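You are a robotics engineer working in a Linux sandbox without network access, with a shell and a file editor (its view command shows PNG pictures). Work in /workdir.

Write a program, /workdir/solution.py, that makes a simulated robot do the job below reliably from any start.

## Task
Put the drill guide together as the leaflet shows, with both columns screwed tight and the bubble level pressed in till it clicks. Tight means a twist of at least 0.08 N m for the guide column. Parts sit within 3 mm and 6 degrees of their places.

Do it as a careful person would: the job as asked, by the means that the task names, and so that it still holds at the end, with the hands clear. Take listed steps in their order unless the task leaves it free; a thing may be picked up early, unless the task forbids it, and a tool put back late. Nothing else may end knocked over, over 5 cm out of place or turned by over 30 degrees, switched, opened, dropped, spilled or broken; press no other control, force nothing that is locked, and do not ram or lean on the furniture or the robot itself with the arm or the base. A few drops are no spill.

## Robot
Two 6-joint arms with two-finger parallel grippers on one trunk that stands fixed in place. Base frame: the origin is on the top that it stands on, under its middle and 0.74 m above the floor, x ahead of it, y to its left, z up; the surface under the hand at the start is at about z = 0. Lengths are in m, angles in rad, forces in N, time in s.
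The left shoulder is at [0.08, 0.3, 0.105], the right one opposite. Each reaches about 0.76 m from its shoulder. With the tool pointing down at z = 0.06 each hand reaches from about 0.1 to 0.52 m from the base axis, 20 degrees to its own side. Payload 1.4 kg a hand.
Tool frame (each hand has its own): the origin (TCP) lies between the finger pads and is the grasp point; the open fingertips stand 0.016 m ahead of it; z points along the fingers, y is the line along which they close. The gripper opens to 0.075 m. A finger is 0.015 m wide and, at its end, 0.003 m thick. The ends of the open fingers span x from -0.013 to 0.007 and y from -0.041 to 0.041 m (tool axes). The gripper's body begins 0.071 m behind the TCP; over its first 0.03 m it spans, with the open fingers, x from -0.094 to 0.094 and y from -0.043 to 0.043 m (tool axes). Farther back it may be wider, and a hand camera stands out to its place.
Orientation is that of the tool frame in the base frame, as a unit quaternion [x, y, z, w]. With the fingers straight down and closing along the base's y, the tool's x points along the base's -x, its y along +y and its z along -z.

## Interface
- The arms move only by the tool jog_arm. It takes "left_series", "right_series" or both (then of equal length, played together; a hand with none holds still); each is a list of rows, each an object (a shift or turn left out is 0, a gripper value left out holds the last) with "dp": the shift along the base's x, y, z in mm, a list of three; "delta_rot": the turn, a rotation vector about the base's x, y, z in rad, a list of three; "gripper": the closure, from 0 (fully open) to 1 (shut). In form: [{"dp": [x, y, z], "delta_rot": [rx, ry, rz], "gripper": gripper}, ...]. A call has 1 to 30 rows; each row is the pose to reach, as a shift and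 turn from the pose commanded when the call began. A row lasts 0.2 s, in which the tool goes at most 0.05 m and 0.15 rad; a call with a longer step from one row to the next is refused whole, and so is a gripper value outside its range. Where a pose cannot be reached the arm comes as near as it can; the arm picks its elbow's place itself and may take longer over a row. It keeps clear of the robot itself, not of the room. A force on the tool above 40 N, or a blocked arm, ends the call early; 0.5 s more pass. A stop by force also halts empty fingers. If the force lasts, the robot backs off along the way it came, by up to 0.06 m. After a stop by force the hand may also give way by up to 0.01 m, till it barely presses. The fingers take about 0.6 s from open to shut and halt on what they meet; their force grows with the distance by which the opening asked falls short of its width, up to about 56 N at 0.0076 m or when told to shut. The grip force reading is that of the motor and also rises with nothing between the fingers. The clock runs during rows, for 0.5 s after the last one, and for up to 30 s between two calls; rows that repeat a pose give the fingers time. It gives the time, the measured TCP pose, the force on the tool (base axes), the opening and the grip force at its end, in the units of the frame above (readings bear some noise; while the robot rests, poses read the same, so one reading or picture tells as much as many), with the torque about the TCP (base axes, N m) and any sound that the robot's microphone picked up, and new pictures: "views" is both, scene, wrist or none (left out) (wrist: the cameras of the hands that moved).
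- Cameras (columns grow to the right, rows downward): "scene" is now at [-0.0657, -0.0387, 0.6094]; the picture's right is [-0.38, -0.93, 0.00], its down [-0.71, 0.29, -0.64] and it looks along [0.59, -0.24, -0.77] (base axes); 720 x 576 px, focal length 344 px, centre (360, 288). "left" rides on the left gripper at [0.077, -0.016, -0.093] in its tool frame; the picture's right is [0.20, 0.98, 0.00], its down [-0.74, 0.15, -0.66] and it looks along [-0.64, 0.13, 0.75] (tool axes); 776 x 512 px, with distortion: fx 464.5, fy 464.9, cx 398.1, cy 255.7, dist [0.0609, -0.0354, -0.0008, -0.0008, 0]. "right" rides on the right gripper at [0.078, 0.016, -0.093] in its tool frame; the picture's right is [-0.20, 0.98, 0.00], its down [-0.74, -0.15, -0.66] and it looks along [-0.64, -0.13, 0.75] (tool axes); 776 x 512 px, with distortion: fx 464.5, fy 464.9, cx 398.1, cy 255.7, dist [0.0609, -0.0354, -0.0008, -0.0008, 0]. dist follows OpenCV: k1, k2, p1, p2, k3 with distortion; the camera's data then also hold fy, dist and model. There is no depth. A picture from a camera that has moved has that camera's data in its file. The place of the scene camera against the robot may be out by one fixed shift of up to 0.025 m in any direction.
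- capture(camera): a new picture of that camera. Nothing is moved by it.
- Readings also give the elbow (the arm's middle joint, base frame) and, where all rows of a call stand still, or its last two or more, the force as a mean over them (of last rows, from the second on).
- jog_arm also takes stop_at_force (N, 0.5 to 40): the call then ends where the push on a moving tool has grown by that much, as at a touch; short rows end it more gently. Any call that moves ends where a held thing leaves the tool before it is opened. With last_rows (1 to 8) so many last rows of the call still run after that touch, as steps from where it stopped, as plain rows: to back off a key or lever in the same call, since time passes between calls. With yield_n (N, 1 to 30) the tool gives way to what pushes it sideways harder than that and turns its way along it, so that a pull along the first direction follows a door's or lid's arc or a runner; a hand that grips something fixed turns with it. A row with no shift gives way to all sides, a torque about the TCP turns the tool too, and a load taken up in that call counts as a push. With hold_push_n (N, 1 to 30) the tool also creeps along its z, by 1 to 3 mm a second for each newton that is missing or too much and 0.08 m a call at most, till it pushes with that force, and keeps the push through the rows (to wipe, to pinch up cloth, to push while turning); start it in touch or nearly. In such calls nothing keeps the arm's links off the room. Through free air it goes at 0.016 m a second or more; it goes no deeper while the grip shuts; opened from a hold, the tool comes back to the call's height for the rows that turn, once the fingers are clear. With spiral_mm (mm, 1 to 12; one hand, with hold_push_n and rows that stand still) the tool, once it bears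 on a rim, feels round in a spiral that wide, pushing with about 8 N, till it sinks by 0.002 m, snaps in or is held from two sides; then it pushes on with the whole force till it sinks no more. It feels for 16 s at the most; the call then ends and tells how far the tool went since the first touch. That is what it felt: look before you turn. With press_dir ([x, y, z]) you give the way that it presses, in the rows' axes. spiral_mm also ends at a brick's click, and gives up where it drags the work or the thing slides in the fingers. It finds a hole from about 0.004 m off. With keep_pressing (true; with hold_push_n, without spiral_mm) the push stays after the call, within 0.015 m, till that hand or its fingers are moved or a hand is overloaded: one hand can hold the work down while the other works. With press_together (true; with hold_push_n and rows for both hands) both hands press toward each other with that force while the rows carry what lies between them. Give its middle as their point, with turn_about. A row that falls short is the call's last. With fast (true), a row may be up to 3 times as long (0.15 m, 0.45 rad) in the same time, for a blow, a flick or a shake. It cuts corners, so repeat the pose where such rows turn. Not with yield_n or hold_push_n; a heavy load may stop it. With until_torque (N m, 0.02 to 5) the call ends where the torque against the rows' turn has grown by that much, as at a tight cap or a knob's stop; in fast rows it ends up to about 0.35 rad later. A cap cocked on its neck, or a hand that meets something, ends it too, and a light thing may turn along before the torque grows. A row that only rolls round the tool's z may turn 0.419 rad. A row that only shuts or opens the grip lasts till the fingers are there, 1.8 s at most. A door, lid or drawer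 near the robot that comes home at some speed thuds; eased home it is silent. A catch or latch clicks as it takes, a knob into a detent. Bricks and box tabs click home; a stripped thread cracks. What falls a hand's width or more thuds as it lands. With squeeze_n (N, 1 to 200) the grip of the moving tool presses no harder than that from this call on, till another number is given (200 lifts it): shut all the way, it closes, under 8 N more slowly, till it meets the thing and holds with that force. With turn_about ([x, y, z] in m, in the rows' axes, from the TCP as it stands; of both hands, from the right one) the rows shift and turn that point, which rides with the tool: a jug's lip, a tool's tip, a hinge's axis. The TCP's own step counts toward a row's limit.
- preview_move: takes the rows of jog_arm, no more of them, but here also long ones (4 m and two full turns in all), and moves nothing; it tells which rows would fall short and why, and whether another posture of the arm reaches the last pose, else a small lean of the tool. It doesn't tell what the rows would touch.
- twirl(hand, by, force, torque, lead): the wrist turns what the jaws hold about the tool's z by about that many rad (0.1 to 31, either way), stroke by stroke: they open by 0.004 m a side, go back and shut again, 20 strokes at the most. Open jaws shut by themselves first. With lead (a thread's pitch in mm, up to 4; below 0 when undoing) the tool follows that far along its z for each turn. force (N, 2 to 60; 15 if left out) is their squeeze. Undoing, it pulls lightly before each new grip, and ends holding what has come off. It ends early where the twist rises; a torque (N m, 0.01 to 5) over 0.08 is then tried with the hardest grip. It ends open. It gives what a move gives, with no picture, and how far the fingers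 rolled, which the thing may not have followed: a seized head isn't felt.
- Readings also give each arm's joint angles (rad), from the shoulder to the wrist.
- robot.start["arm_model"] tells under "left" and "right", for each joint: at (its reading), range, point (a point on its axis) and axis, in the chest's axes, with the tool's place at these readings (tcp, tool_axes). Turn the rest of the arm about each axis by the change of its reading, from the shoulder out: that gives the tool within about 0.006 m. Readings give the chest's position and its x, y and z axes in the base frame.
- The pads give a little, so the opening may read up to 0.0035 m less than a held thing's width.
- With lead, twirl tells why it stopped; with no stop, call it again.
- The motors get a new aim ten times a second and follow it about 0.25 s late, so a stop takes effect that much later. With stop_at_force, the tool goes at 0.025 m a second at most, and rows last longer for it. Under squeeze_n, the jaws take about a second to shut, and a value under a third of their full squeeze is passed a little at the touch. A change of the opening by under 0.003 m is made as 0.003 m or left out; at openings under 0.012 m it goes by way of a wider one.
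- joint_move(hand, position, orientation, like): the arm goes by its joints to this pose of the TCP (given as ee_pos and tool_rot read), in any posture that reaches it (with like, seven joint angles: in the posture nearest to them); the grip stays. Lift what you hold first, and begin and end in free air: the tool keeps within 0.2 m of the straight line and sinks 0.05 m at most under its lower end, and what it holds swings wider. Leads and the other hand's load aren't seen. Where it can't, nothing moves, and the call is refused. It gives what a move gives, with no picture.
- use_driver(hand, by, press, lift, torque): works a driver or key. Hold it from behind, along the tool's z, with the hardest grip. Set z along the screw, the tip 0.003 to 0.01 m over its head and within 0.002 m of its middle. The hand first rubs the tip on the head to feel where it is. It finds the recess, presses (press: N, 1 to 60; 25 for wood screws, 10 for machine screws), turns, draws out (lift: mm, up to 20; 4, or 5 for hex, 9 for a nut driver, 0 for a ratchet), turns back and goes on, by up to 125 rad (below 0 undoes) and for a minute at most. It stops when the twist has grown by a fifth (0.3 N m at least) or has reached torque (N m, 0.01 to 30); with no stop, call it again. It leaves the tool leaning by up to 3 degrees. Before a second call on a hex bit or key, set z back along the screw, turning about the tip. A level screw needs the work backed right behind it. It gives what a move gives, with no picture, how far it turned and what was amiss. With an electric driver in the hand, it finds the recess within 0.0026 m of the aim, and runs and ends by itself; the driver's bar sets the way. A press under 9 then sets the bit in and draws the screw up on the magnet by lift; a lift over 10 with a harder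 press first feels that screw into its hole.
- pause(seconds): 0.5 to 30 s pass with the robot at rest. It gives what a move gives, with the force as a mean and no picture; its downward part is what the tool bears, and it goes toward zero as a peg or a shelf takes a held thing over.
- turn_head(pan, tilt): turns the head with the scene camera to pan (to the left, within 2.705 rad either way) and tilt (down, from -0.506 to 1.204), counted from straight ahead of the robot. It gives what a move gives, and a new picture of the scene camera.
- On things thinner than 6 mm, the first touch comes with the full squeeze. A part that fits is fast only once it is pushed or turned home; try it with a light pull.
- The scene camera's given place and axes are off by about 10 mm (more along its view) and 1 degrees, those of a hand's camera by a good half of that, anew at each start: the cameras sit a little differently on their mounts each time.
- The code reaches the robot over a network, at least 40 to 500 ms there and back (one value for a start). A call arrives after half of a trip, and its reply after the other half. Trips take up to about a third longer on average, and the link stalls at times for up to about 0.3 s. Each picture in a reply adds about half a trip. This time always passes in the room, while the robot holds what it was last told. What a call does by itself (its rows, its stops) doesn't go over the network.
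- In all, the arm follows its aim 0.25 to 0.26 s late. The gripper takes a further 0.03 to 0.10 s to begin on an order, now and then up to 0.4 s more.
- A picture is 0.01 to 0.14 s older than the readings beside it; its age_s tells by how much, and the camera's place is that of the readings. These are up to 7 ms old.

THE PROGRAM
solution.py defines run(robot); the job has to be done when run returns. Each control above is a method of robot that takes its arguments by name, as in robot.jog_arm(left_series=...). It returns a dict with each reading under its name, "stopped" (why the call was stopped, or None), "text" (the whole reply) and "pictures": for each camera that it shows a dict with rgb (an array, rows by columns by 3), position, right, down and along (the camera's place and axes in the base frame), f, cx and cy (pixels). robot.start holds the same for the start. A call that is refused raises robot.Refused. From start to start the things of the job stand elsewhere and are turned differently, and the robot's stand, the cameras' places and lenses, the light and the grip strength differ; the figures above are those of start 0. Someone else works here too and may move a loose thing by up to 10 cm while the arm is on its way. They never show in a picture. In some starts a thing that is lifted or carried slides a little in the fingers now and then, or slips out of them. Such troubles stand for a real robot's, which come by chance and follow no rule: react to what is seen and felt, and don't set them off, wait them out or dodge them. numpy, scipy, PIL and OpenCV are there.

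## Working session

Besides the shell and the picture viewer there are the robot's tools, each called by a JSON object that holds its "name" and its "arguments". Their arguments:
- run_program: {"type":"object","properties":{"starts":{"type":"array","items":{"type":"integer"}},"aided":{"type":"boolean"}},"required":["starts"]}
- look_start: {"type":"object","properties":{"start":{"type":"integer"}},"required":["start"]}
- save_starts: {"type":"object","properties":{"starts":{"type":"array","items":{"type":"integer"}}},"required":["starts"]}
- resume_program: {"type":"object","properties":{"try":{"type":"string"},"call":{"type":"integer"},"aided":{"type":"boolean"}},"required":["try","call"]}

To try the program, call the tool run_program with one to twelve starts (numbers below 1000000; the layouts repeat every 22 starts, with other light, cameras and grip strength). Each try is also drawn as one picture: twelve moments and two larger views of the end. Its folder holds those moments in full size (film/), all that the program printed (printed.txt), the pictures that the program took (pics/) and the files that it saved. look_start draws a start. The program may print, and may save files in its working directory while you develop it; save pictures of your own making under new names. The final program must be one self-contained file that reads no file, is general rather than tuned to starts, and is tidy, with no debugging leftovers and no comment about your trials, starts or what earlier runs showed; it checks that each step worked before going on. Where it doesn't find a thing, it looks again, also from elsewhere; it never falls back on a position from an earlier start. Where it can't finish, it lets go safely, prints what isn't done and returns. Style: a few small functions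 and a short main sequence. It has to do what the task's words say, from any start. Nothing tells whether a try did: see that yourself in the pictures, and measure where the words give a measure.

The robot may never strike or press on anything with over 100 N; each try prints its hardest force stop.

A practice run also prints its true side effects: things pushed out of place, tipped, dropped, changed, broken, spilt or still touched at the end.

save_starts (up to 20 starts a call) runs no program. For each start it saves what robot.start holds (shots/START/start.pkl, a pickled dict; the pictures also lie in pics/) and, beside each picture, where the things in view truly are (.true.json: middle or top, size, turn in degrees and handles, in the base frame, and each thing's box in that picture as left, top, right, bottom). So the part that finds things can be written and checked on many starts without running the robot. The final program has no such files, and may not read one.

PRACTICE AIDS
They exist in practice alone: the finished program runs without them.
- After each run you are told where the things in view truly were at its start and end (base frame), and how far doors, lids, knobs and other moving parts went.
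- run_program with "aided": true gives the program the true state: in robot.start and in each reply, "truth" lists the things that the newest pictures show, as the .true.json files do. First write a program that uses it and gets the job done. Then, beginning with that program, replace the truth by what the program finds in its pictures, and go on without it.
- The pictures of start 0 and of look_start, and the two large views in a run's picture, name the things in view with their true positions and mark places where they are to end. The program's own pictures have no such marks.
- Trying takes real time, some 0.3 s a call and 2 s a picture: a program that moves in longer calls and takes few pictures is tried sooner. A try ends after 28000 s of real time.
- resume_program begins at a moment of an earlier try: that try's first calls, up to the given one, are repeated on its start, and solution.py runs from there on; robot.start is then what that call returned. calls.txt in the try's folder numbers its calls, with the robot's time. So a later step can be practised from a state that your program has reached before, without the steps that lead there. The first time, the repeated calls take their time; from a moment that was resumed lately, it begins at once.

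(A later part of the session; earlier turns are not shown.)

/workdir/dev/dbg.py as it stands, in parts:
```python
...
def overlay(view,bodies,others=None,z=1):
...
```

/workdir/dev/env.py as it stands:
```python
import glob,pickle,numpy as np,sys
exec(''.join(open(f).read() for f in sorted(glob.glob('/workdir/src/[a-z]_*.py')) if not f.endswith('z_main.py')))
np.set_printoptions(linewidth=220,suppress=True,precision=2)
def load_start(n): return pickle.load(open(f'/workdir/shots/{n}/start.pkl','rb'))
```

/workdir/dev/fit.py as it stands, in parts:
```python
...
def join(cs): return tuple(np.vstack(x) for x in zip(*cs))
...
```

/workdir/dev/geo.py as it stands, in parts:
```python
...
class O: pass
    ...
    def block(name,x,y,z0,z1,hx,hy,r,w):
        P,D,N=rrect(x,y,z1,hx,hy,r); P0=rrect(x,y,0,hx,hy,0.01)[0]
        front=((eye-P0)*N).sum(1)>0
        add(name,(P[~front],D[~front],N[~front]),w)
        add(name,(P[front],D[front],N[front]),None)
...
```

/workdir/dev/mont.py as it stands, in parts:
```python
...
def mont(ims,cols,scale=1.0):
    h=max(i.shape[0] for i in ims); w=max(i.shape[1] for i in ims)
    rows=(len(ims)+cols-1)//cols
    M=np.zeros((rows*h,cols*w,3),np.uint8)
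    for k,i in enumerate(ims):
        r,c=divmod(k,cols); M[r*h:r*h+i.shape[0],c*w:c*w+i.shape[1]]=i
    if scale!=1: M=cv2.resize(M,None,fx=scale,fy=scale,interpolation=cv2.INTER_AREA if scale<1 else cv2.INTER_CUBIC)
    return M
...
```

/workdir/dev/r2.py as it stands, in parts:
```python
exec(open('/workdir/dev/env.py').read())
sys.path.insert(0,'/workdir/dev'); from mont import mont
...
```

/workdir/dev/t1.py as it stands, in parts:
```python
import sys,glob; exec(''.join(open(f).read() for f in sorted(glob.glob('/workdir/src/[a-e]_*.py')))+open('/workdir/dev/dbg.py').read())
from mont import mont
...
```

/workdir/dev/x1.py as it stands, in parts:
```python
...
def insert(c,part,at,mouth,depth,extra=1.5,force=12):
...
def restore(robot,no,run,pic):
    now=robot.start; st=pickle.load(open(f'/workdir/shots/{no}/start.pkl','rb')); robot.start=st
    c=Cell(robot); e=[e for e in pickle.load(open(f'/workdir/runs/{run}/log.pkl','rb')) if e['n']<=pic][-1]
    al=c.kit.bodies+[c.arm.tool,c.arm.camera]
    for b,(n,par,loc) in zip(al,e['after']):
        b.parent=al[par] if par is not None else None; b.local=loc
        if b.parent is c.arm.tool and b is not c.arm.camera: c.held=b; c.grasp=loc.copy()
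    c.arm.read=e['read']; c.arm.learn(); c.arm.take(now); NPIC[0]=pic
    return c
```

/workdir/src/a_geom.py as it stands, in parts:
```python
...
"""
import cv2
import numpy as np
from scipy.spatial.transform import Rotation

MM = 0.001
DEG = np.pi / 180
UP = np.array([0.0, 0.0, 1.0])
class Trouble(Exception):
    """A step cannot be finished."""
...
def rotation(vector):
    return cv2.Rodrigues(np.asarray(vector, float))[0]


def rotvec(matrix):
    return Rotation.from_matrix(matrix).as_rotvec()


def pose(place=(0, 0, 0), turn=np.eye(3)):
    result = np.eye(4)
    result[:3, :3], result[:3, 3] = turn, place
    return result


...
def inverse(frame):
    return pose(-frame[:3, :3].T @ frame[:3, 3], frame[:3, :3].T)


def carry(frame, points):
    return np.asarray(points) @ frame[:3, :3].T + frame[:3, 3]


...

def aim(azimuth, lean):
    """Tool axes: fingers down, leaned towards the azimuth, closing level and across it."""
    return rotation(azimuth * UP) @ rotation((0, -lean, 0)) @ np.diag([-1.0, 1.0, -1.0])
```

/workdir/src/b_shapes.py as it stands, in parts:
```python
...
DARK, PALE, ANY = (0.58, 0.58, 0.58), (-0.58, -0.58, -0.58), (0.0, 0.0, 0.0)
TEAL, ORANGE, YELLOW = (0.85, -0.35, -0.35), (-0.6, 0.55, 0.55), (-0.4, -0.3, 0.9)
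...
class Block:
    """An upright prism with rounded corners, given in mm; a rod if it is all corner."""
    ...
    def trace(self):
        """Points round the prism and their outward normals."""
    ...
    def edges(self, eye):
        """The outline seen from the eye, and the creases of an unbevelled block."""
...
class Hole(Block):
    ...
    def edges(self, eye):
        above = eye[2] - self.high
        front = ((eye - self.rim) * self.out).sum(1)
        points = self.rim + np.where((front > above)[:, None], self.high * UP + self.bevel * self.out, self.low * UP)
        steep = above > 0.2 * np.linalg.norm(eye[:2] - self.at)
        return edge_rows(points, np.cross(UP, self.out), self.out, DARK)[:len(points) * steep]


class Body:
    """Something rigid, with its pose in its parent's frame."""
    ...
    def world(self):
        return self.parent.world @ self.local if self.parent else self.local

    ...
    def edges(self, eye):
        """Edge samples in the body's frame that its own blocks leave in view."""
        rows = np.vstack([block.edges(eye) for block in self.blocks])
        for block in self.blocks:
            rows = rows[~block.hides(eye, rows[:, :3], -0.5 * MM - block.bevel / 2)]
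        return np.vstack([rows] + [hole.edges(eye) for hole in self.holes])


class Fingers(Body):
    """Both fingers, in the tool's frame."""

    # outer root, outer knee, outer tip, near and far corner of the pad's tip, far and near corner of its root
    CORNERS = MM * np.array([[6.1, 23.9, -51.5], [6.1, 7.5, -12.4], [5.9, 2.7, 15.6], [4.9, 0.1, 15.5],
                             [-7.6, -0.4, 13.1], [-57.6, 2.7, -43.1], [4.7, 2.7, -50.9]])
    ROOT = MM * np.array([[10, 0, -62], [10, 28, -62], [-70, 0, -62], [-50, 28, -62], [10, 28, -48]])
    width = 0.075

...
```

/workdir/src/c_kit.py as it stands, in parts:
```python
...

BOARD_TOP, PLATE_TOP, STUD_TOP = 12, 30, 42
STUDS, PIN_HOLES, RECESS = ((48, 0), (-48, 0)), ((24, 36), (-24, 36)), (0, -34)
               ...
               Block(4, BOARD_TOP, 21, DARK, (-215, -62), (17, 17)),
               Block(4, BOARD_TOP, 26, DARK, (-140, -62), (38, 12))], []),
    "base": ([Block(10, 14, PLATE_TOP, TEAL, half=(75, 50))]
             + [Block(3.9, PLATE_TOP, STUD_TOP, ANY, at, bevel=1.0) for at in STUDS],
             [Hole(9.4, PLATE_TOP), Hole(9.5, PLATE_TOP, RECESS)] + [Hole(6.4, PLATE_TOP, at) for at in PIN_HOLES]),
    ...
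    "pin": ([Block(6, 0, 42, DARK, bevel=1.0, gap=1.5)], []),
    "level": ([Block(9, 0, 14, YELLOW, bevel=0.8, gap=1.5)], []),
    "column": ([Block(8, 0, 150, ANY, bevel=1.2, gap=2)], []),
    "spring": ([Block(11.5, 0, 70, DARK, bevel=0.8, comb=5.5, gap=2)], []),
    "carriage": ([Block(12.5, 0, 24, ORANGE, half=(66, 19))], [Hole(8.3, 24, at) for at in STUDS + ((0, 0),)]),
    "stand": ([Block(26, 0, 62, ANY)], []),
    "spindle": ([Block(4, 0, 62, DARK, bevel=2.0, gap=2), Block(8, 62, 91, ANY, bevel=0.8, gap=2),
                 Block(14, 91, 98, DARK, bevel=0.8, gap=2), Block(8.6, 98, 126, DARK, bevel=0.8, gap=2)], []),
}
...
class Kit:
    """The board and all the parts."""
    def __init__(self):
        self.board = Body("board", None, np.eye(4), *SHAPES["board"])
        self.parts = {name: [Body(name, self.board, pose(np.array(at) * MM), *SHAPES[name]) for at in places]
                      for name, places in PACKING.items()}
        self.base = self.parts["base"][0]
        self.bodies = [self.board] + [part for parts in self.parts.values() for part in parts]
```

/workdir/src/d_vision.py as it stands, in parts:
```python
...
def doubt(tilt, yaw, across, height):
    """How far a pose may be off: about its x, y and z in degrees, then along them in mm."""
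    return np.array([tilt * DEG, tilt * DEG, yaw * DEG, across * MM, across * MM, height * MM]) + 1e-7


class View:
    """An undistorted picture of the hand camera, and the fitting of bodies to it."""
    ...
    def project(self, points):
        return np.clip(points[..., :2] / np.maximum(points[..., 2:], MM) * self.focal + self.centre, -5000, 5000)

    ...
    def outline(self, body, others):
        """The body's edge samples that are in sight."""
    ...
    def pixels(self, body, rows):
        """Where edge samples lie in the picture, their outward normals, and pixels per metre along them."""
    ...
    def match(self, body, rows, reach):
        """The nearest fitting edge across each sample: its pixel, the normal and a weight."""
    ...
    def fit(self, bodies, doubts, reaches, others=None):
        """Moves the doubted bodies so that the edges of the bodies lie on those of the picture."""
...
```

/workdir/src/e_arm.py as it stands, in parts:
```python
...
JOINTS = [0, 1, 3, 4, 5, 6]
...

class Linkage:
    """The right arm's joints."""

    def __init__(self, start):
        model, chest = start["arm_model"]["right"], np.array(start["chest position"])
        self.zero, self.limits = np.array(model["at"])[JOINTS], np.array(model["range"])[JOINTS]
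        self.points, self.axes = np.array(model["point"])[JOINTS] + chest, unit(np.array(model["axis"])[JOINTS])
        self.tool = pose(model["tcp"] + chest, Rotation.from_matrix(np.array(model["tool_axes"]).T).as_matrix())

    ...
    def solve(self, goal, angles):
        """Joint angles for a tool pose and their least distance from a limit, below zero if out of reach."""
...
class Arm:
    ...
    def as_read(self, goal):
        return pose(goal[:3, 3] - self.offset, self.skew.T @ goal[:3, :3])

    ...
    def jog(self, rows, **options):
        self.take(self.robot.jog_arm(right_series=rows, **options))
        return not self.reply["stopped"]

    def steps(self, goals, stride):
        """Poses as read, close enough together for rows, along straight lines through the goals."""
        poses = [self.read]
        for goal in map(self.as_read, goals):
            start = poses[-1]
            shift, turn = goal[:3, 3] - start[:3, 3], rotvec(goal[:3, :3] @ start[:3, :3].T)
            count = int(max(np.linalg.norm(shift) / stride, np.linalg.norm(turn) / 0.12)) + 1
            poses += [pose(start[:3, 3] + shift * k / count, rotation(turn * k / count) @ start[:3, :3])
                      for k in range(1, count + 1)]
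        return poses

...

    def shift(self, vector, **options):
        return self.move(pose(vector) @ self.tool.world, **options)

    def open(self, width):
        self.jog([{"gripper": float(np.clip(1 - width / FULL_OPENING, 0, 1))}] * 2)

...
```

View /workdir/dev/m1.png

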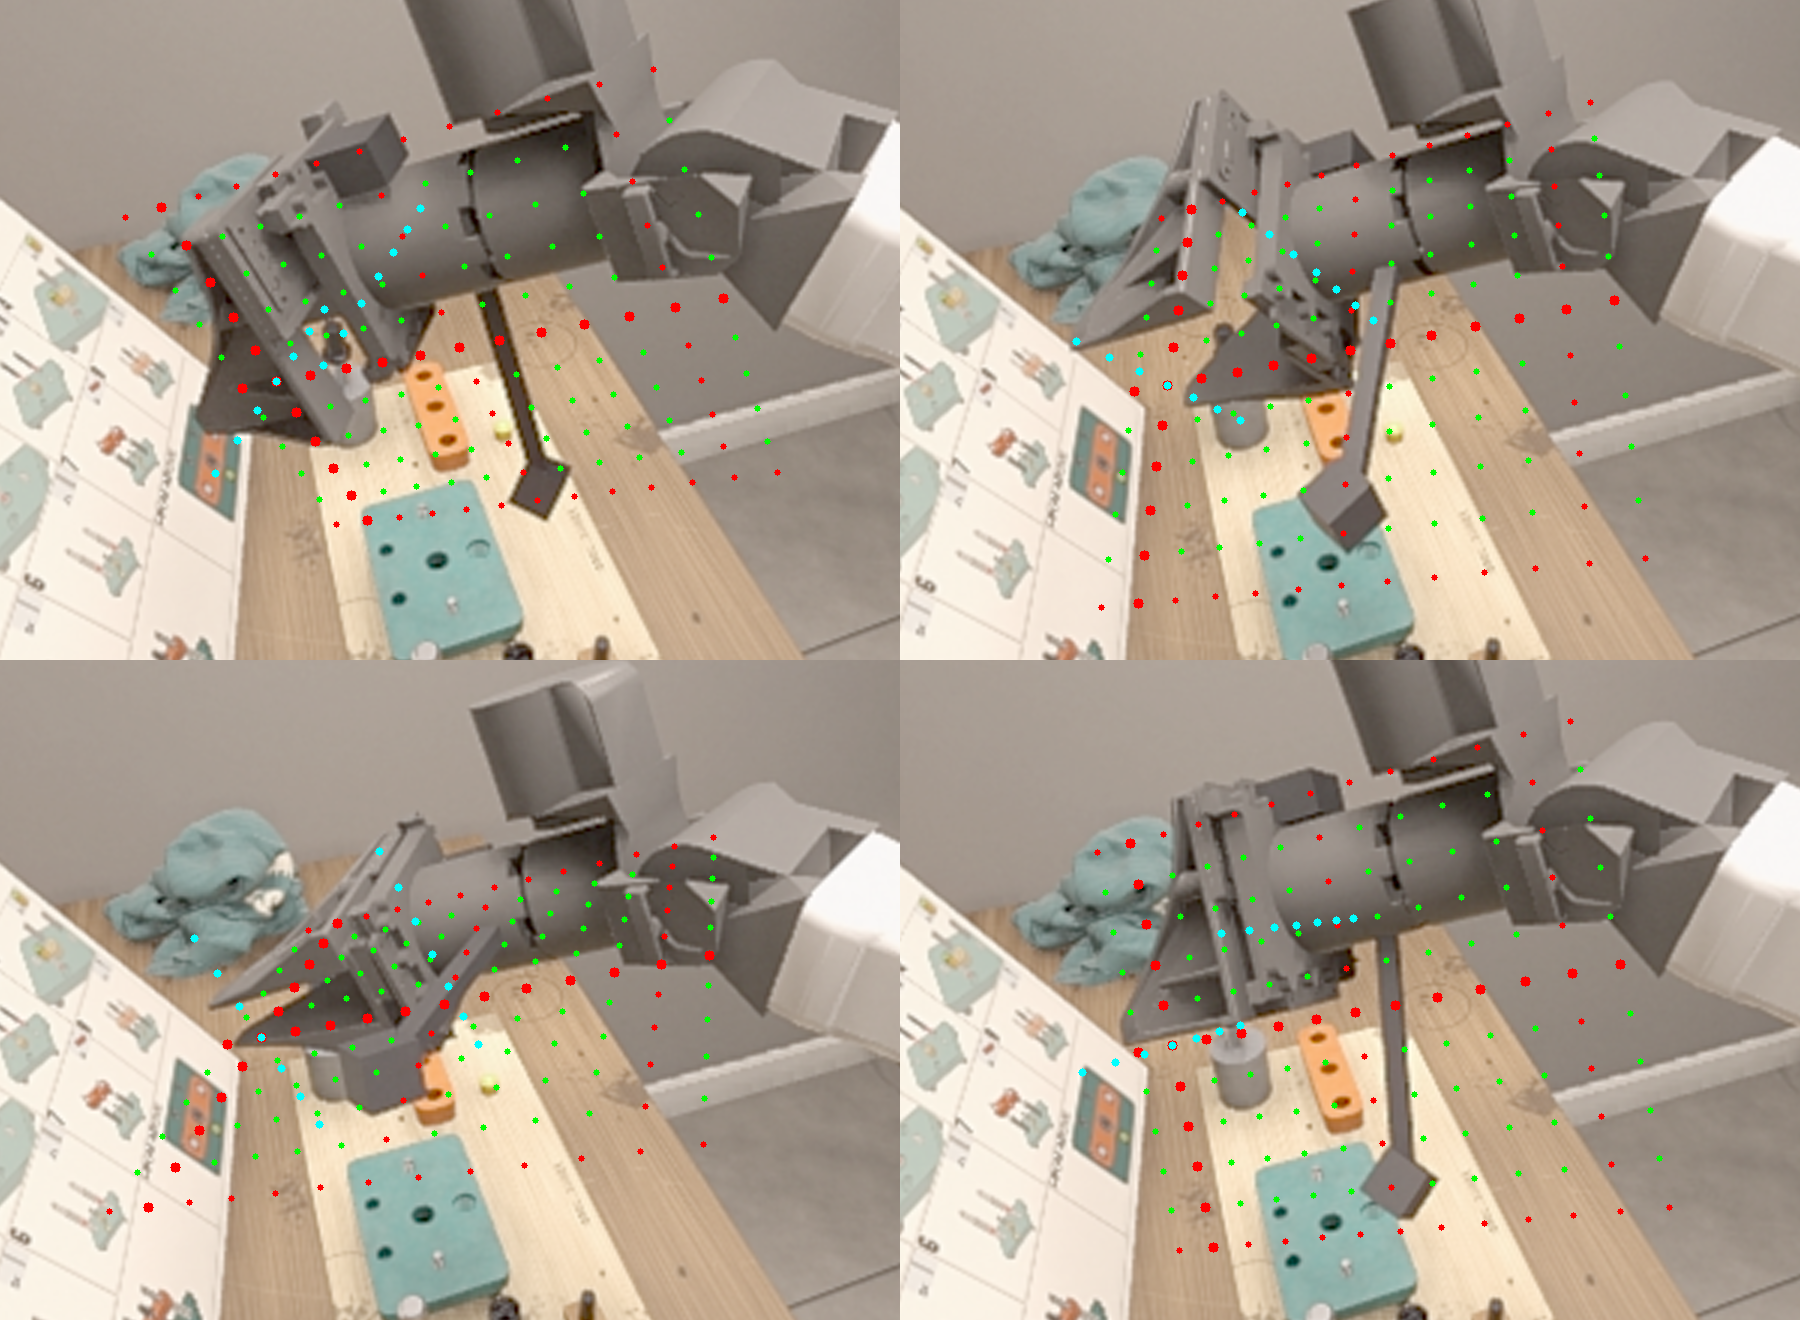

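```bash
cd /workdir && ls runs/009_start17/pics | head -4; cat runs/009_start17/pics/$(ls runs/009_start17/pics | grep right | grep json | grep -v true| sed -n 3p); python - <<'EOF'
import json,glob,numpy as np
for n in range(22):
    th={}
    for f in glob.glob(f'/workdir/shots/{n}/pics/*.true.json'):
        for t in json.load(open(f))['things']: th[t['name']]=t
    b,l=th['drill guide parts board'],th['drill guide leaflet']
    R=lambda a: np.array([[np.cos(a),-np.sin(a)],[np.sin(a),np.cos(a)]])
    c=[np.array(l['centre'][:2])+R(np.radians(l['yaw']))@[s*.21,-.0965] for s in (-1,1)]
    rel=[R(-np.radians(b['yaw']))@(p-b['centre'][:2]) for p in c]
    print(n,b['centre'][:2],b['yaw'],'foot',np.round(np.array(c).ravel()*1000),'rel',np.round(np.array(rel).ravel()*1000))
EOF
```

```text
000_left.json
000_left.png
000_right.json
000_right.png
{"position": [0.3774, -0.2179, 0.2001], "right": [-0.9315, 0.3625, 0.029], "down": [0.25, 0.5804, 0.775], "along": [0.2641, 0.7292, -0.6313], "f": 464.5, "cx": 398.1, "cy": 255.7, "fy": 464.9, "dist": [0.0609, -0.0354, -0.0008, -0.0008, 0], "model": "radial", "age_s": 0.101}0 [0.413, -0.137] -4.0 foot [259.  26. 674.  92.] rel [-165.  152.  244.  246.]
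1 [0.404, -0.138] -2.0 foot [272.  59. 692.  52.] rel [-138.  192.  281.  200.]
2 [0.405, -0.142] 0.0 foot [335.  11. 735. 141.] rel [-70. 153. 330. 283.]
3 [0.409, -0.148] 0.0 foot [250. -21. 653.  95.] rel [-159.  127.  244.  243.]
4 [0.402, -0.152] -1.0 foot [239.  45. 658.  74.] rel [-166.  194.  252.  231.]
5 [0.406, -0.132] 3.0 foot [258.  34. 677.  70.] rel [-139.  173.  281.  188.]
6 [0.406, -0.144] 0.0 foot [257.  85. 676.  49.] rel [-149.  229.  270.  193.]
7 [0.407, -0.125] 2.0 foot [247.  54. 665.  98.] rel [-153.  185.  266.  214.]
8 [0.402, -0.126] -4.0 foot [318.  22. 732.  95.] rel [-94. 142. 313. 244.]
9 [0.404, -0.139] -1.0 foot [288.  26. 707.  55.] rel [-119.  163.  300.  200.]
10 [0.415, -0.144] -3.0 foot [276.  19. 696.  26.] rel [-148.  155.  271.  185.]
11 [0.403, -0.127] 3.0 foot [199.  83. 618.  47.] rel [-192.  221.  224.  162.]
12 [0.404, -0.146] -1.0 foot [302.  16. 721.  52.] rel [-105.  160.  313.  204.]
13 [0.411, -0.133] -1.0 foot [259.  32. 679.  17.] rel [-155.  162.  265.  155.]
14 [0.406, -0.14] 3.0 foot [253.  11. 656. 127.] rel [-145.  159.  264.  254.]
15 [0.403, -0.145] 0.0 foot [208.  91. 628.  69.] rel [-195.  236.  225.  214.]
16 [0.403, -0.145] -1.0 foot [231.  55. 650.  84.] rel [-175.  197.  243.  234.]
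17 [0.4, -0.135] 0.0 foot [259.  73. 676.  22.] rel [-141.  208.  276.  157.]
18 [0.408, -0.139] 3.0 foot [219.  88. 637.  44.] rel [-177.  237.  238.  171.]
19 [0.403, -0.119] -4.0 foot [210.  35. 624. 108.] rel [-203.  141.  204.  242.]
20 [0.407, -0.123] -2.0 foot [310.  20. 720. 107.] rel [-102.  139.  305.  241.]
21 [0.406, -0.12] -3.0 foot [213.  43. 630.  94.] rel [-201.  152.  213.  225.]
```

```bash
cd /workdir && cat >> dev/env.py <<'EOF'
import json,os,copy
sys.path.insert(0,'/workdir/dev'); from mont import mont
exec(open('/workdir/dev/dbg.py').read())
def run_dir(r): return sorted(glob.glob(f'/workdir/runs/{r}*'))[0]
def pics_of(r): return [f for f in sorted(glob.glob(run_dir(r)+'/pics/*_right.json'))]
def load_pic(f):
    p=json.load(open(f)); p['rgb']=cv2.imread(f[:-5]+'.png')[:,:,::-1].copy(); return p
def replay(r,n,which='after',f=None):
    "kit, tool, view for logged picture n of run r"
    e=[e for e in pickle.load(open(run_dir(r)+'/log.pkl','rb')) if e['n']==n][-1]
    kit=Kit(); tool=Body('tool'); cam=Body('camera',tool); fing=Fingers('fingers',tool); fing.width=e['w']
    al=kit.bodies+[tool,cam]
    for b,(nm,par,loc) in zip(al,e[which]): b.parent=al[par] if par is not None else None; b.local=loc
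    fs=pics_of(r); first=min(x['n'] for x in pickle.load(open(run_dir(r)+'/log.pkl','rb')))
    return kit,tool,View(load_pic(fs[n if first<4 else n-first+(len(fs)>0 and fs[0].endswith('000_right.json'))]),cam,fing),e
def crop(view,bodies,others,P,size=140,z=4,plain=False):
    im=overlay(view,[] if plain else bodies,others,z); u=(view.project(carry(inverse(view.camera.world),P))+.5)*z
    u=np.array([im.shape[1],im.shape[0]])-u; h=size*z//2
    return cv2.getRectSubPix(im,(2*h,2*h),tuple(map(float,u)))
EOF
cat > dev/r3.py <<'EOF'
exec(open('/workdir/dev/env.py').read())
ims=[]
for r,n,name,i,h,size,z in (('009',13,'spindle',0,95,180,3),('009',14,'spindle',0,95,180,3),('007',10,'spindle',0,85,180,3),('006',10,'bushing',0,14,135,4),('006',6,'bushing',0,14,180,3),('006',6,'pin',0,14,270,2),('007',8,'level',0,8,108,5),('007',28,'level',0,8,108,5),('009',9,'spring',0,65,270,2)):
    kit,tool,v,e=replay(r,n); p=kit.parts[name][i]
    ims.append(crop(v,kit.bodies,kit.bodies,carry(p.world,(0,0,h*MM)),size,z))
cv2.imwrite('/workdir/dev/m1.png',mont(ims,3))
EOF
python dev/r3.py
```

```text
(no output)
```

View /workdir/dev/m1.png

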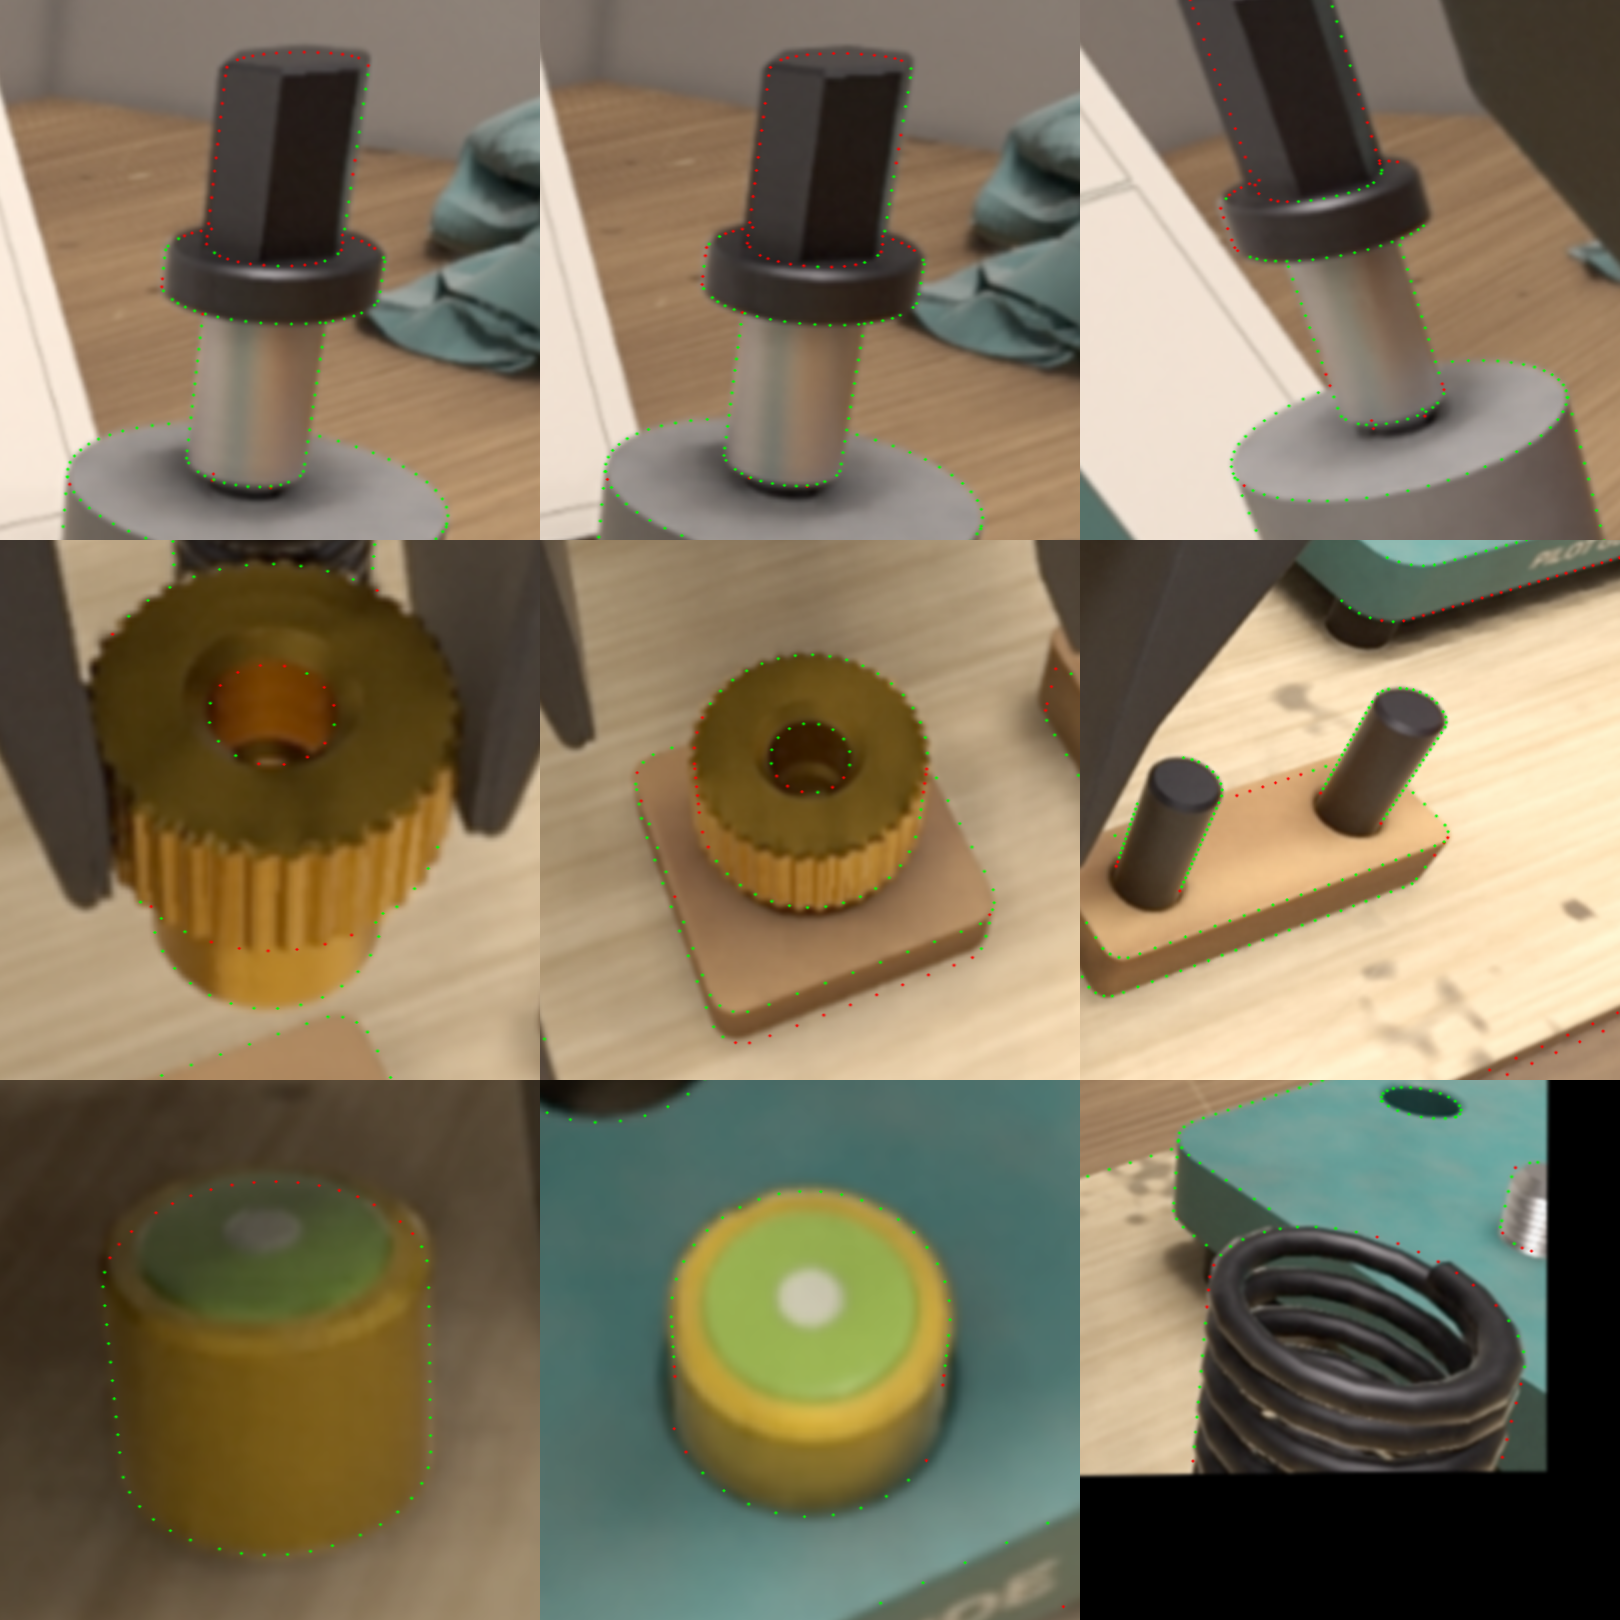

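```bash
cd /workdir && cat > dev/dims.py <<'EOF'
exec(open('/workdir/dev/env.py').read())
from collections import defaultdict
G=defaultdict(list); only=sys.argv[2].split(',') if len(sys.argv)>2 else None
for r in sys.argv[1].split(','):
    r,_,step=r.partition(':')
    L=pickle.load(open(run_dir(r)+'/log.pkl','rb'))
    for e in L[::int(step or 1)]:
        kit,tool,v,e=replay(r,e['n'])
        if only and not any(len(v.outline(b,kit.bodies))>20 for b in kit.bodies if b.name in only): continue
        v.fit(kit.bodies,{tool:doubt(.5,.5,1,1)},(3,2))
        eye=v.camera.world[:3,3]
        for b in kit.bodies:
            if only and b.name not in only: continue
            rows=v.outline(b,kit.bodies)
            if not len(rows): continue
            px,n,_=v.pixels(b,rows); f,_,w=v.match(b,rows,4); d=((f-px)*n).sum(1)
            depth=carry(inverse(v.camera.world)@b.world,rows[:,:3])[:,2]; le=carry(inverse(b.world),eye)
            for row,x,ww,z in zip(rows,d,w,depth):
                side=abs(row[5])>.9; front=((le-row[:3])[:2]@row[6:8])>0
                rad=round(np.hypot(*row[:2])*1000) if b.name not in('board','base','carriage') else 0
                hole=(not side) and abs(row[8])<1e-6
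                if side: key=(b.name,'side',rad if b.name!='base' else int(row[2]>.030))
                else: key=(b.name,'hole' if hole else 'rim',int(round(row[2]*1000/2)*2),'front' if front else 'back', ('x' if abs(row[6])>abs(row[7]) else 'y') if b.name=='board' else '')
                G[key].append((x*z/465*1000,ww>.2))
for k in sorted(G,key=str):
    a=np.array(G[k]); ok=a[a[:,1]>0,0]
    if len(ok)>25: print(k,len(a),f'seen {len(ok)/len(a):.2f} med {np.median(ok):.2f} mad {np.median(abs(ok-np.median(ok))):.2f}')
EOF
time python dev/dims.py 006,007:2,008:2,009:5
```

```text
('base', 'hole', 28, 'back', '') 1453 seen 1.00 med 0.06 mad 0.10
('base', 'hole', 28, 'front', '') 1287 seen 1.00 med -0.13 mad 0.20
('base', 'hole', 30, 'front', '') 192 seen 1.00 med -0.29 mad 0.09
('base', 'rim', 14, 'front', '') 1389 seen 0.53 med 0.77 mad 0.77
('base', 'rim', 30, 'back', '') 3558 seen 1.00 med -0.01 mad 0.05
('base', 'rim', 30, 'front', '') 1440 seen 1.00 med 0.01 mad 0.04
('base', 'rim', 32, 'front', '') 376 seen 1.00 med 0.31 mad 0.22
('base', 'rim', 40, 'back', '') 388 seen 1.00 med -0.47 mad 0.34
('base', 'rim', 42, 'back', '') 54 seen 1.00 med -0.01 mad 0.06
('base', 'side', 0) 237 seen 1.00 med -0.03 mad 0.07
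('base', 'side', 1) 429 seen 1.00 med 0.11 mad 0.12
('board', 'rim', 12, 'back', 'x') 371 seen 1.00 med 0.03 mad 0.06
('board', 'rim', 12, 'back', 'y') 1909 seen 0.98 med 0.01 mad 0.04
('board', 'rim', 12, 'front', 'x') 164 seen 1.00 med -0.19 mad 0.16
('board', 'rim', 12, 'front', 'y') 591 seen 1.00 med -0.11 mad 0.45
('board', 'rim', 20, 'back', 'x') 72 seen 1.00 med -0.12 mad 0.20
('board', 'rim', 20, 'back', 'y') 93 seen 1.00 med 0.27 mad 0.14
('board', 'rim', 20, 'front', 'x') 125 seen 1.00 med 0.12 mad 0.14
('board', 'rim', 20, 'front', 'y') 90 seen 1.00 med -0.08 mad 0.15
('board', 'rim', 26, 'back', 'x') 150 seen 0.97 med 0.23 mad 0.20
('board', 'rim', 26, 'back', 'y') 184 seen 0.77 med 1.51 mad 0.15
('board', 'rim', 26, 'front', 'x') 36 seen 1.00 med -0.09 mad 0.05
('board', 'rim', 26, 'front', 'y') 332 seen 1.00 med 0.10 mad 0.07
('board', 'side', 0) 147 seen 1.00 med 0.46 mad 0.26
('bushing', 'hole', 26, 'back', '') 184 seen 0.98 med 0.20 mad 0.09
('bushing', 'hole', 26, 'front', '') 150 seen 0.99 med 0.33 mad 0.33
('bushing', 'rim', 0, 'front', '') 56 seen 0.89 med -0.02 mad 0.07
('bushing', 'rim', 16, 'front', '') 238 seen 0.91 med 0.02 mad 0.09
('bushing', 'rim', 26, 'back', '') 437 seen 0.95 med 0.02 mad 0.07
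('bushing', 'side', 12) 164 seen 0.99 med 0.10 mad 0.20
('carriage', 'hole', 24, 'back', '') 420 seen 1.00 med -0.04 mad 0.06
('carriage', 'hole', 24, 'front', '') 408 seen 1.00 med 0.20 mad 0.07
('carriage', 'rim', 0, 'front', '') 824 seen 1.00 med -0.10 mad 0.08
('carriage', 'rim', 24, 'back', '') 706 seen 1.00 med -0.01 mad 0.03
('carriage', 'rim', 24, 'front', '') 535 seen 1.00 med -0.02 mad 0.06
('carriage', 'side', 0) 343 seen 1.00 med -0.05 mad 0.07
('column', 'rim', 2, 'front', '') 364 seen 0.96 med 0.04 mad 0.07
('column', 'side', 8) 3262 seen 0.95 med -0.01 mad 0.05
('level', 'rim', 0, 'front', '') 149 seen 1.00 med 0.02 mad 0.07
('level', 'rim', 14, 'back', '') 180 seen 0.93 med 0.66 mad 0.33
('level', 'side', 9) 168 seen 1.00 med -0.17 mad 0.07
('pin', 'rim', 0, 'front', '') 97 seen 0.75 med 0.12 mad 0.38
('pin', 'rim', 40, 'back', '') 327 seen 1.00 med -0.01 mad 0.04
('pin', 'rim', 42, 'back', '') 53 seen 0.98 med 0.01 mad 0.02
('pin', 'side', 6) 1066 seen 1.00 med -0.08 mad 0.09
('spindle', 'rim', 126, 'back', '') 84 seen 1.00 med 0.95 mad 0.08
('spindle', 'rim', 62, 'front', '') 237 seen 1.00 med -0.11 mad 0.13
('spindle', 'rim', 92, 'front', '') 235 seen 1.00 med 0.11 mad 0.11
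('spindle', 'rim', 98, 'back', '') 113 seen 1.00 med 0.71 mad 0.33
('spindle', 'rim', 98, 'front', '') 133 seen 1.00 med 0.33 mad 0.23
('spindle', 'side', 14) 56 seen 1.00 med -0.57 mad 0.27
('spindle', 'side', 8) 361 seen 0.99 med 0.03 mad 0.16
('spindle', 'side', 9) 191 seen 0.93 med 0.12 mad 0.24
('spring', 'rim', 0, 'front', '') 447 seen 1.00 med -0.09 mad 0.10
('spring', 'rim', 70, 'back', '') 443 seen 1.00 med -0.13 mad 0.13
('spring', 'side', 12) 1666 seen 1.00 med -0.01 mad 0.05
('stand', 'rim', 0, 'front', '') 1055 seen 1.00 med -0.03 mad 0.07
('stand', 'rim', 62, 'back', '') 421 seen 1.00 med 0.02 mad 0.09
('stand', 'rim', 62, 'front', '') 547 seen 1.00 med -0.09 mad 0.07
('stand', 'side', 26) 1127 seen 1.00 med -0.04 mad 0.09
real	0m7.080s
user	0m7.250s
sys	0m0.376s
```

```bash
cd /workdir && python - <<'EOF'
import re
def sub(f,a,b):
    s=open(f).read(); assert a in s,(f,a); open(f,'w').write(s.replace(a,b,1))
sub('src/c_kit.py','Block(4, BOARD_TOP, 26, DARK, (-140, -62), (38, 12))','Block(4, BOARD_TOP, 26, DARK, (-140, -61), (38, 13))')
sub('src/c_kit.py','Block(10, 14, PLATE_TOP','Block(10, 12, PLATE_TOP')
sub('src/c_kit.py','Block(3.9, PLATE_TOP, STUD_TOP, ANY, at, bevel=1.0)','Block(4, PLATE_TOP, STUD_TOP, ANY, at, bevel=1.5)')
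sub('src/c_kit.py','Block(9, 0, 14, YELLOW','Block(8.9, 0, 14.6, YELLOW')
sub('src/c_kit.py','Block(14, 91, 98, DARK, bevel=0.8, gap=2), Block(8.6, 98, 126,','Block(14, 91, 99, DARK, bevel=0.8, gap=2), Block(8.7, 99, 126.5,')
sub('src/b_shapes.py','''        return np.vstack([rows] + [hole.edges(eye) for hole in self.holes])
''','''        return np.vstack([rows] + [hole.edges(eye) for hole in self.holes])

    def distance(self, points):
        points = carry(inverse(self.world), points)
        return np.min([block.distance(points) for block in self.blocks], axis=0)

    def skin(self):
        """Points all over the body's walls, in its own frame."""
        return np.vstack([block.rim[::int(7 * MM / block.gap)] + height * UP for block in self.blocks
                          for height in np.linspace(block.low, block.high, 2 + int(100 * (block.high - block.low)))])
''')
sub('src/a_geom.py','''def aim(azimuth''','''def between(start, end, share):
    """The pose at a share of the straight way from start to end."""
    turn = rotation(share * rotvec(end[:3, :3] @ start[:3, :3].T))
    return pose(start[:3, 3] + share * (end[:3, 3] - start[:3, 3]), turn @ start[:3, :3])


def apart(start, end):
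    """The distance and the angle between two poses."""
    cosine = (np.trace(end[:3, :3] @ start[:3, :3].T) - 1) / 2
    return np.linalg.norm(end[:3, 3] - start[:3, 3]), np.arccos(np.clip(cosine, -1, 1))


def line(start, end, stride):
    """Poses along the straight way, the end included."""
    distance, angle = apart(start, end)
    count = int(max(distance / stride, angle / min(0.12, 6 * stride))) + 1
    return [between(start, end, k / count) for k in range(1, count + 1)]


def aim(azimuth''')
s=open('src/e_arm.py').read()
a=s.index('    def steps(self, goals'); b=s.index('    def shift(self')
s=s[:a]+'''    def leeway(self, goals):
        """How near the joints come to a limit at these true poses, below zero if one is out of reach."""
        angles, least = self.angles, np.inf
        for goal in goals:
            angles, margin = self.linkage.solve(self.as_read(goal), angles)
            least = min(least, margin)
            if least < 0:
                break
        return least

    def move(self, *goals, stride=0.025, **options):
        """Takes the tool through true poses; tells whether nothing stopped it."""
        poses = [self.tool.world]
        for goal in goals:
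            poses += line(poses[-1], goal, stride)
        if self.leeway(poses[1:]) < 0:
            raise Trouble("a pose is out of reach")
        poses = [self.as_read(p) for p in poses]
        for first in range(0, len(poses) - 1, 29):
            start = poses[first]
            rows = [{"dp": list((p[:3, 3] - start[:3, 3]) / MM), "delta_rot": list(rotvec(p[:3, :3] @ start[:3, :3].T))}
                    for p in poses[first + 1:first + 30]]
            if not self.jog(rows + rows[-1:], **options):
                return False
        return True

'''+s[b:]
s=s.replace('''class Linkage:''','''# Slices through a finger (mm): tool z, x of its far edge, thickness.
FINGER_SLICES = ((14, -7, 3), (10, -10, 3.5), (5, -15, 4.5), (0, -19, 5.5), (-6, -25, 6.5), (-12, -30, 7.5),
                 (-20, -37, 11), (-30, -46, 15), (-40, -58, 19), (-52, -94, 24))


def hand_spheres(opening):
    """Spheres that cover the hand, one per row: centre in the tool's frame, radius."""
    rows = [(x, side * (opening / MM + thick) / 2, z, thick / 2) for z, far, thick in FINGER_SLICES for side in (1, -1)
            for x in np.linspace(6 - thick / 2, far + thick / 2, int((6 - far) / max(thick / 2, 4)) + 1)]
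    rails = [(x, y, -83, 12) for x in np.linspace(-82, 0, 8) for y in np.linspace(-33, 33, 7)]
    wrist = [(-44, 0, z, 33) for z in range(-110, -200, -20)] + [(-44, 0, -220, 50)]
    camera = [(x, 12, x / 6 - 118, 9) for x in range(-10, 70, 12)] + [(86, 16, -102, 24)]
    return np.array(rows + rails + wrist + camera) * MM


class Linkage:''',1)
open('src/e_arm.py','w').write(s)
sub('src/c_kit.py','''        self.bodies = [self.board] + [part for parts in self.parts.values() for part in parts]
''','''        self.bodies = [self.board] + [part for parts in self.parts.values() for part in parts]

    def clearance(self, tools, spheres, ignore=()):
        """For each tool pose, the gap from the spheres to the table, the leaflet's side and the bodies."""
        tools = np.array(tools)
        points = (spheres[:, :3] @ tools[:, :3, :3].transpose(0, 2, 1) + tools[:, None, :3, 3]).reshape(-1, 3)
        _, y, z = carry(inverse(self.board.world), points).T
        gaps = [z, LEAFLET_FOOT * MM + 0.36 * z - y] + [b.distance(points) for b in self.bodies if b not in ignore]
        return (np.min(gaps, axis=0).reshape(len(tools), -1) - spheres[:, 3]).min(1)
''')
sub('src/c_kit.py','BOARD_TOP, PLATE_TOP, STUD_TOP = 12, 30, 42','BOARD_TOP, PLATE_TOP, STUD_TOP, LEAFLET_FOOT = 12, 30, 42, 140')
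sub('src/a_geom.py','import numpy as np\n','import numpy as np\nfrom scipy.sparse.csgraph import dijkstra\n')
sub('src/a_geom.py','import cv2\n','from collections import namedtuple\n\nimport cv2\n')
EOF
cat > dev/r4.py <<'EOF'
exec(open('/workdir/dev/env.py').read())
st=load_start(17); L=Linkage(st); q0=np.array(st['right_joint angles'])[JOINTS]
def tab(name,P,leans,azs=range(-15,121,15)):
    print(name,P,'az',list(azs))
    for lean in leans:
        row=[]
        for az in azs:
            q=q0
            for t in (.33,.66,1): q,m=L.solve(pose(np.array((.4,-.3,.13))*(1-t)+t*np.array(P),aim(az*DEG*t,lean*DEG*t)),q)
            row.append(m)
        print('  ',lean,' '.join(f'{m:5.2f}' if m>0 else '    .' for m in row))
tab('spring far',(.463,-.09,.26),(35,40,45,50))
tab('spring pick',(.212,-.133,.06),(35,40,45,50))
tab('spring pick back',(.20,-.19,.065),(35,40,45,50))
tab('carriage',(.38,-.09,.235),(25,30,35),range(-15,16,15))
tab('spindle lift',(.617,-.075,.20),(45,50,55,60))
tab('spindle lift',(.60,-.045,.20),(45,50,55,60))
tab('spindle place',(.41,-.09,.27),(45,50,55,60))
tab('pin',(.44,-.055,.11),(5,10,15))
tab('level',(.555,-.21,.09),(15,20,25))
EOF
python dev/r4.py
```

```text
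spring far (0.463, -0.09, 0.26) az [-15, 0, 15, 30, 45, 60, 75, 90, 105, 120]
   35     .  0.03  0.17  0.20  0.14     .     .     .     .     .
   40  0.01  0.27  0.38  0.41  0.35  0.20     .     .     .     .
   45  0.22  0.45  0.56  0.58  0.53  0.39  0.10     .     .     .
   50  0.38  0.61  0.72  0.75  0.69  0.55  0.27     .     .     .
spring pick (0.212, -0.133, 0.06) az [-15, 0, 15, 30, 45, 60, 75, 90, 105, 120]
   35  0.62  0.63  0.56  0.51  0.49  0.50  0.54  0.60  0.67  0.51
   40  0.62  0.59  0.50  0.44  0.42  0.43  0.47  0.55  0.66  0.46
   45  0.61  0.55  0.44  0.37  0.34  0.36  0.41  0.51  0.63  0.37
   50  0.53  0.51  0.38  0.30  0.27  0.28  0.35  0.46  0.61  0.27
spring pick back (0.2, -0.19, 0.065) az [-15, 0, 15, 30, 45, 60, 75, 90, 105, 120]
   35  0.55  0.51  0.46  0.43  0.43  0.45  0.50  0.56  0.43  0.26
   40  0.55  0.47  0.40  0.37  0.37  0.40  0.46  0.54  0.41  0.15
   45  0.53  0.43  0.35  0.32  0.31  0.35  0.42  0.52  0.35  0.03
   50  0.50  0.39  0.30  0.26  0.26  0.30  0.38  0.50  0.22     .
carriage (0.38, -0.09, 0.235) az [-15, 0, 15]
   25     .  0.07  0.14
   30  0.05  0.19  0.28
   35  0.15  0.31  0.41
spindle lift (0.617, -0.075, 0.2) az [-15, 0, 15, 30, 45, 60, 75, 90, 105, 120]
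   45     .     .     .     .     .     .     .     .     .     .
   50     .     .  0.47  0.46     .     .     .     .     .     .
   55     .  0.68  0.84  0.83  0.66     .     .     .     .     .
   60  0.62  0.94  1.06  1.05  0.93  0.58     .     .     .     .
spindle lift (0.6, -0.045, 0.2) az [-15, 0, 15, 30, 45, 60, 75, 90, 105, 120]
   45     .     .     .     .     .     .     .     .     .     .
   50     .     .  0.51  0.56     .     .     .     .     .     .
   55     .  0.67  0.85  0.88  0.76     .     .     .     .     .
   60  0.54  0.93  1.07  1.09  1.00  0.74     .     .     .     .
spindle place (0.41, -0.09, 0.27) az [-15, 0, 15, 30, 45, 60, 75, 90, 105, 120]
   45  0.19  0.41  0.53  0.57  0.54  0.43  0.22     .     .     .
   50  0.32  0.55  0.68  0.72  0.68  0.57  0.35     .     .     .
   55  0.44  0.69  0.82  0.86  0.83  0.71  0.48  0.09     .     .
   60  0.58  0.84  0.96  1.00  0.97  0.86  0.62  0.18     .     .
pin (0.44, -0.055, 0.11) az [-15, 0, 15, 30, 45, 60, 75, 90, 105, 120]
   5     .     .     .     .     .     .     .     .     .     .
   10  0.06  0.09  0.11  0.11  0.11  0.10  0.07  0.04  0.00     .
   15  0.19  0.25  0.29  0.30  0.29  0.26  0.21  0.14  0.05     .
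level (0.555, -0.21, 0.09) az [-15, 0, 15, 30, 45, 60, 75, 90, 105, 120]
   15     .     .     .     .     .     .     .     .     .     .
   20  0.30  0.36  0.36  0.33  0.25  0.12     .     .     .     .
   25  0.49  0.55  0.56  0.52  0.43  0.29  0.06     .     .     .
```

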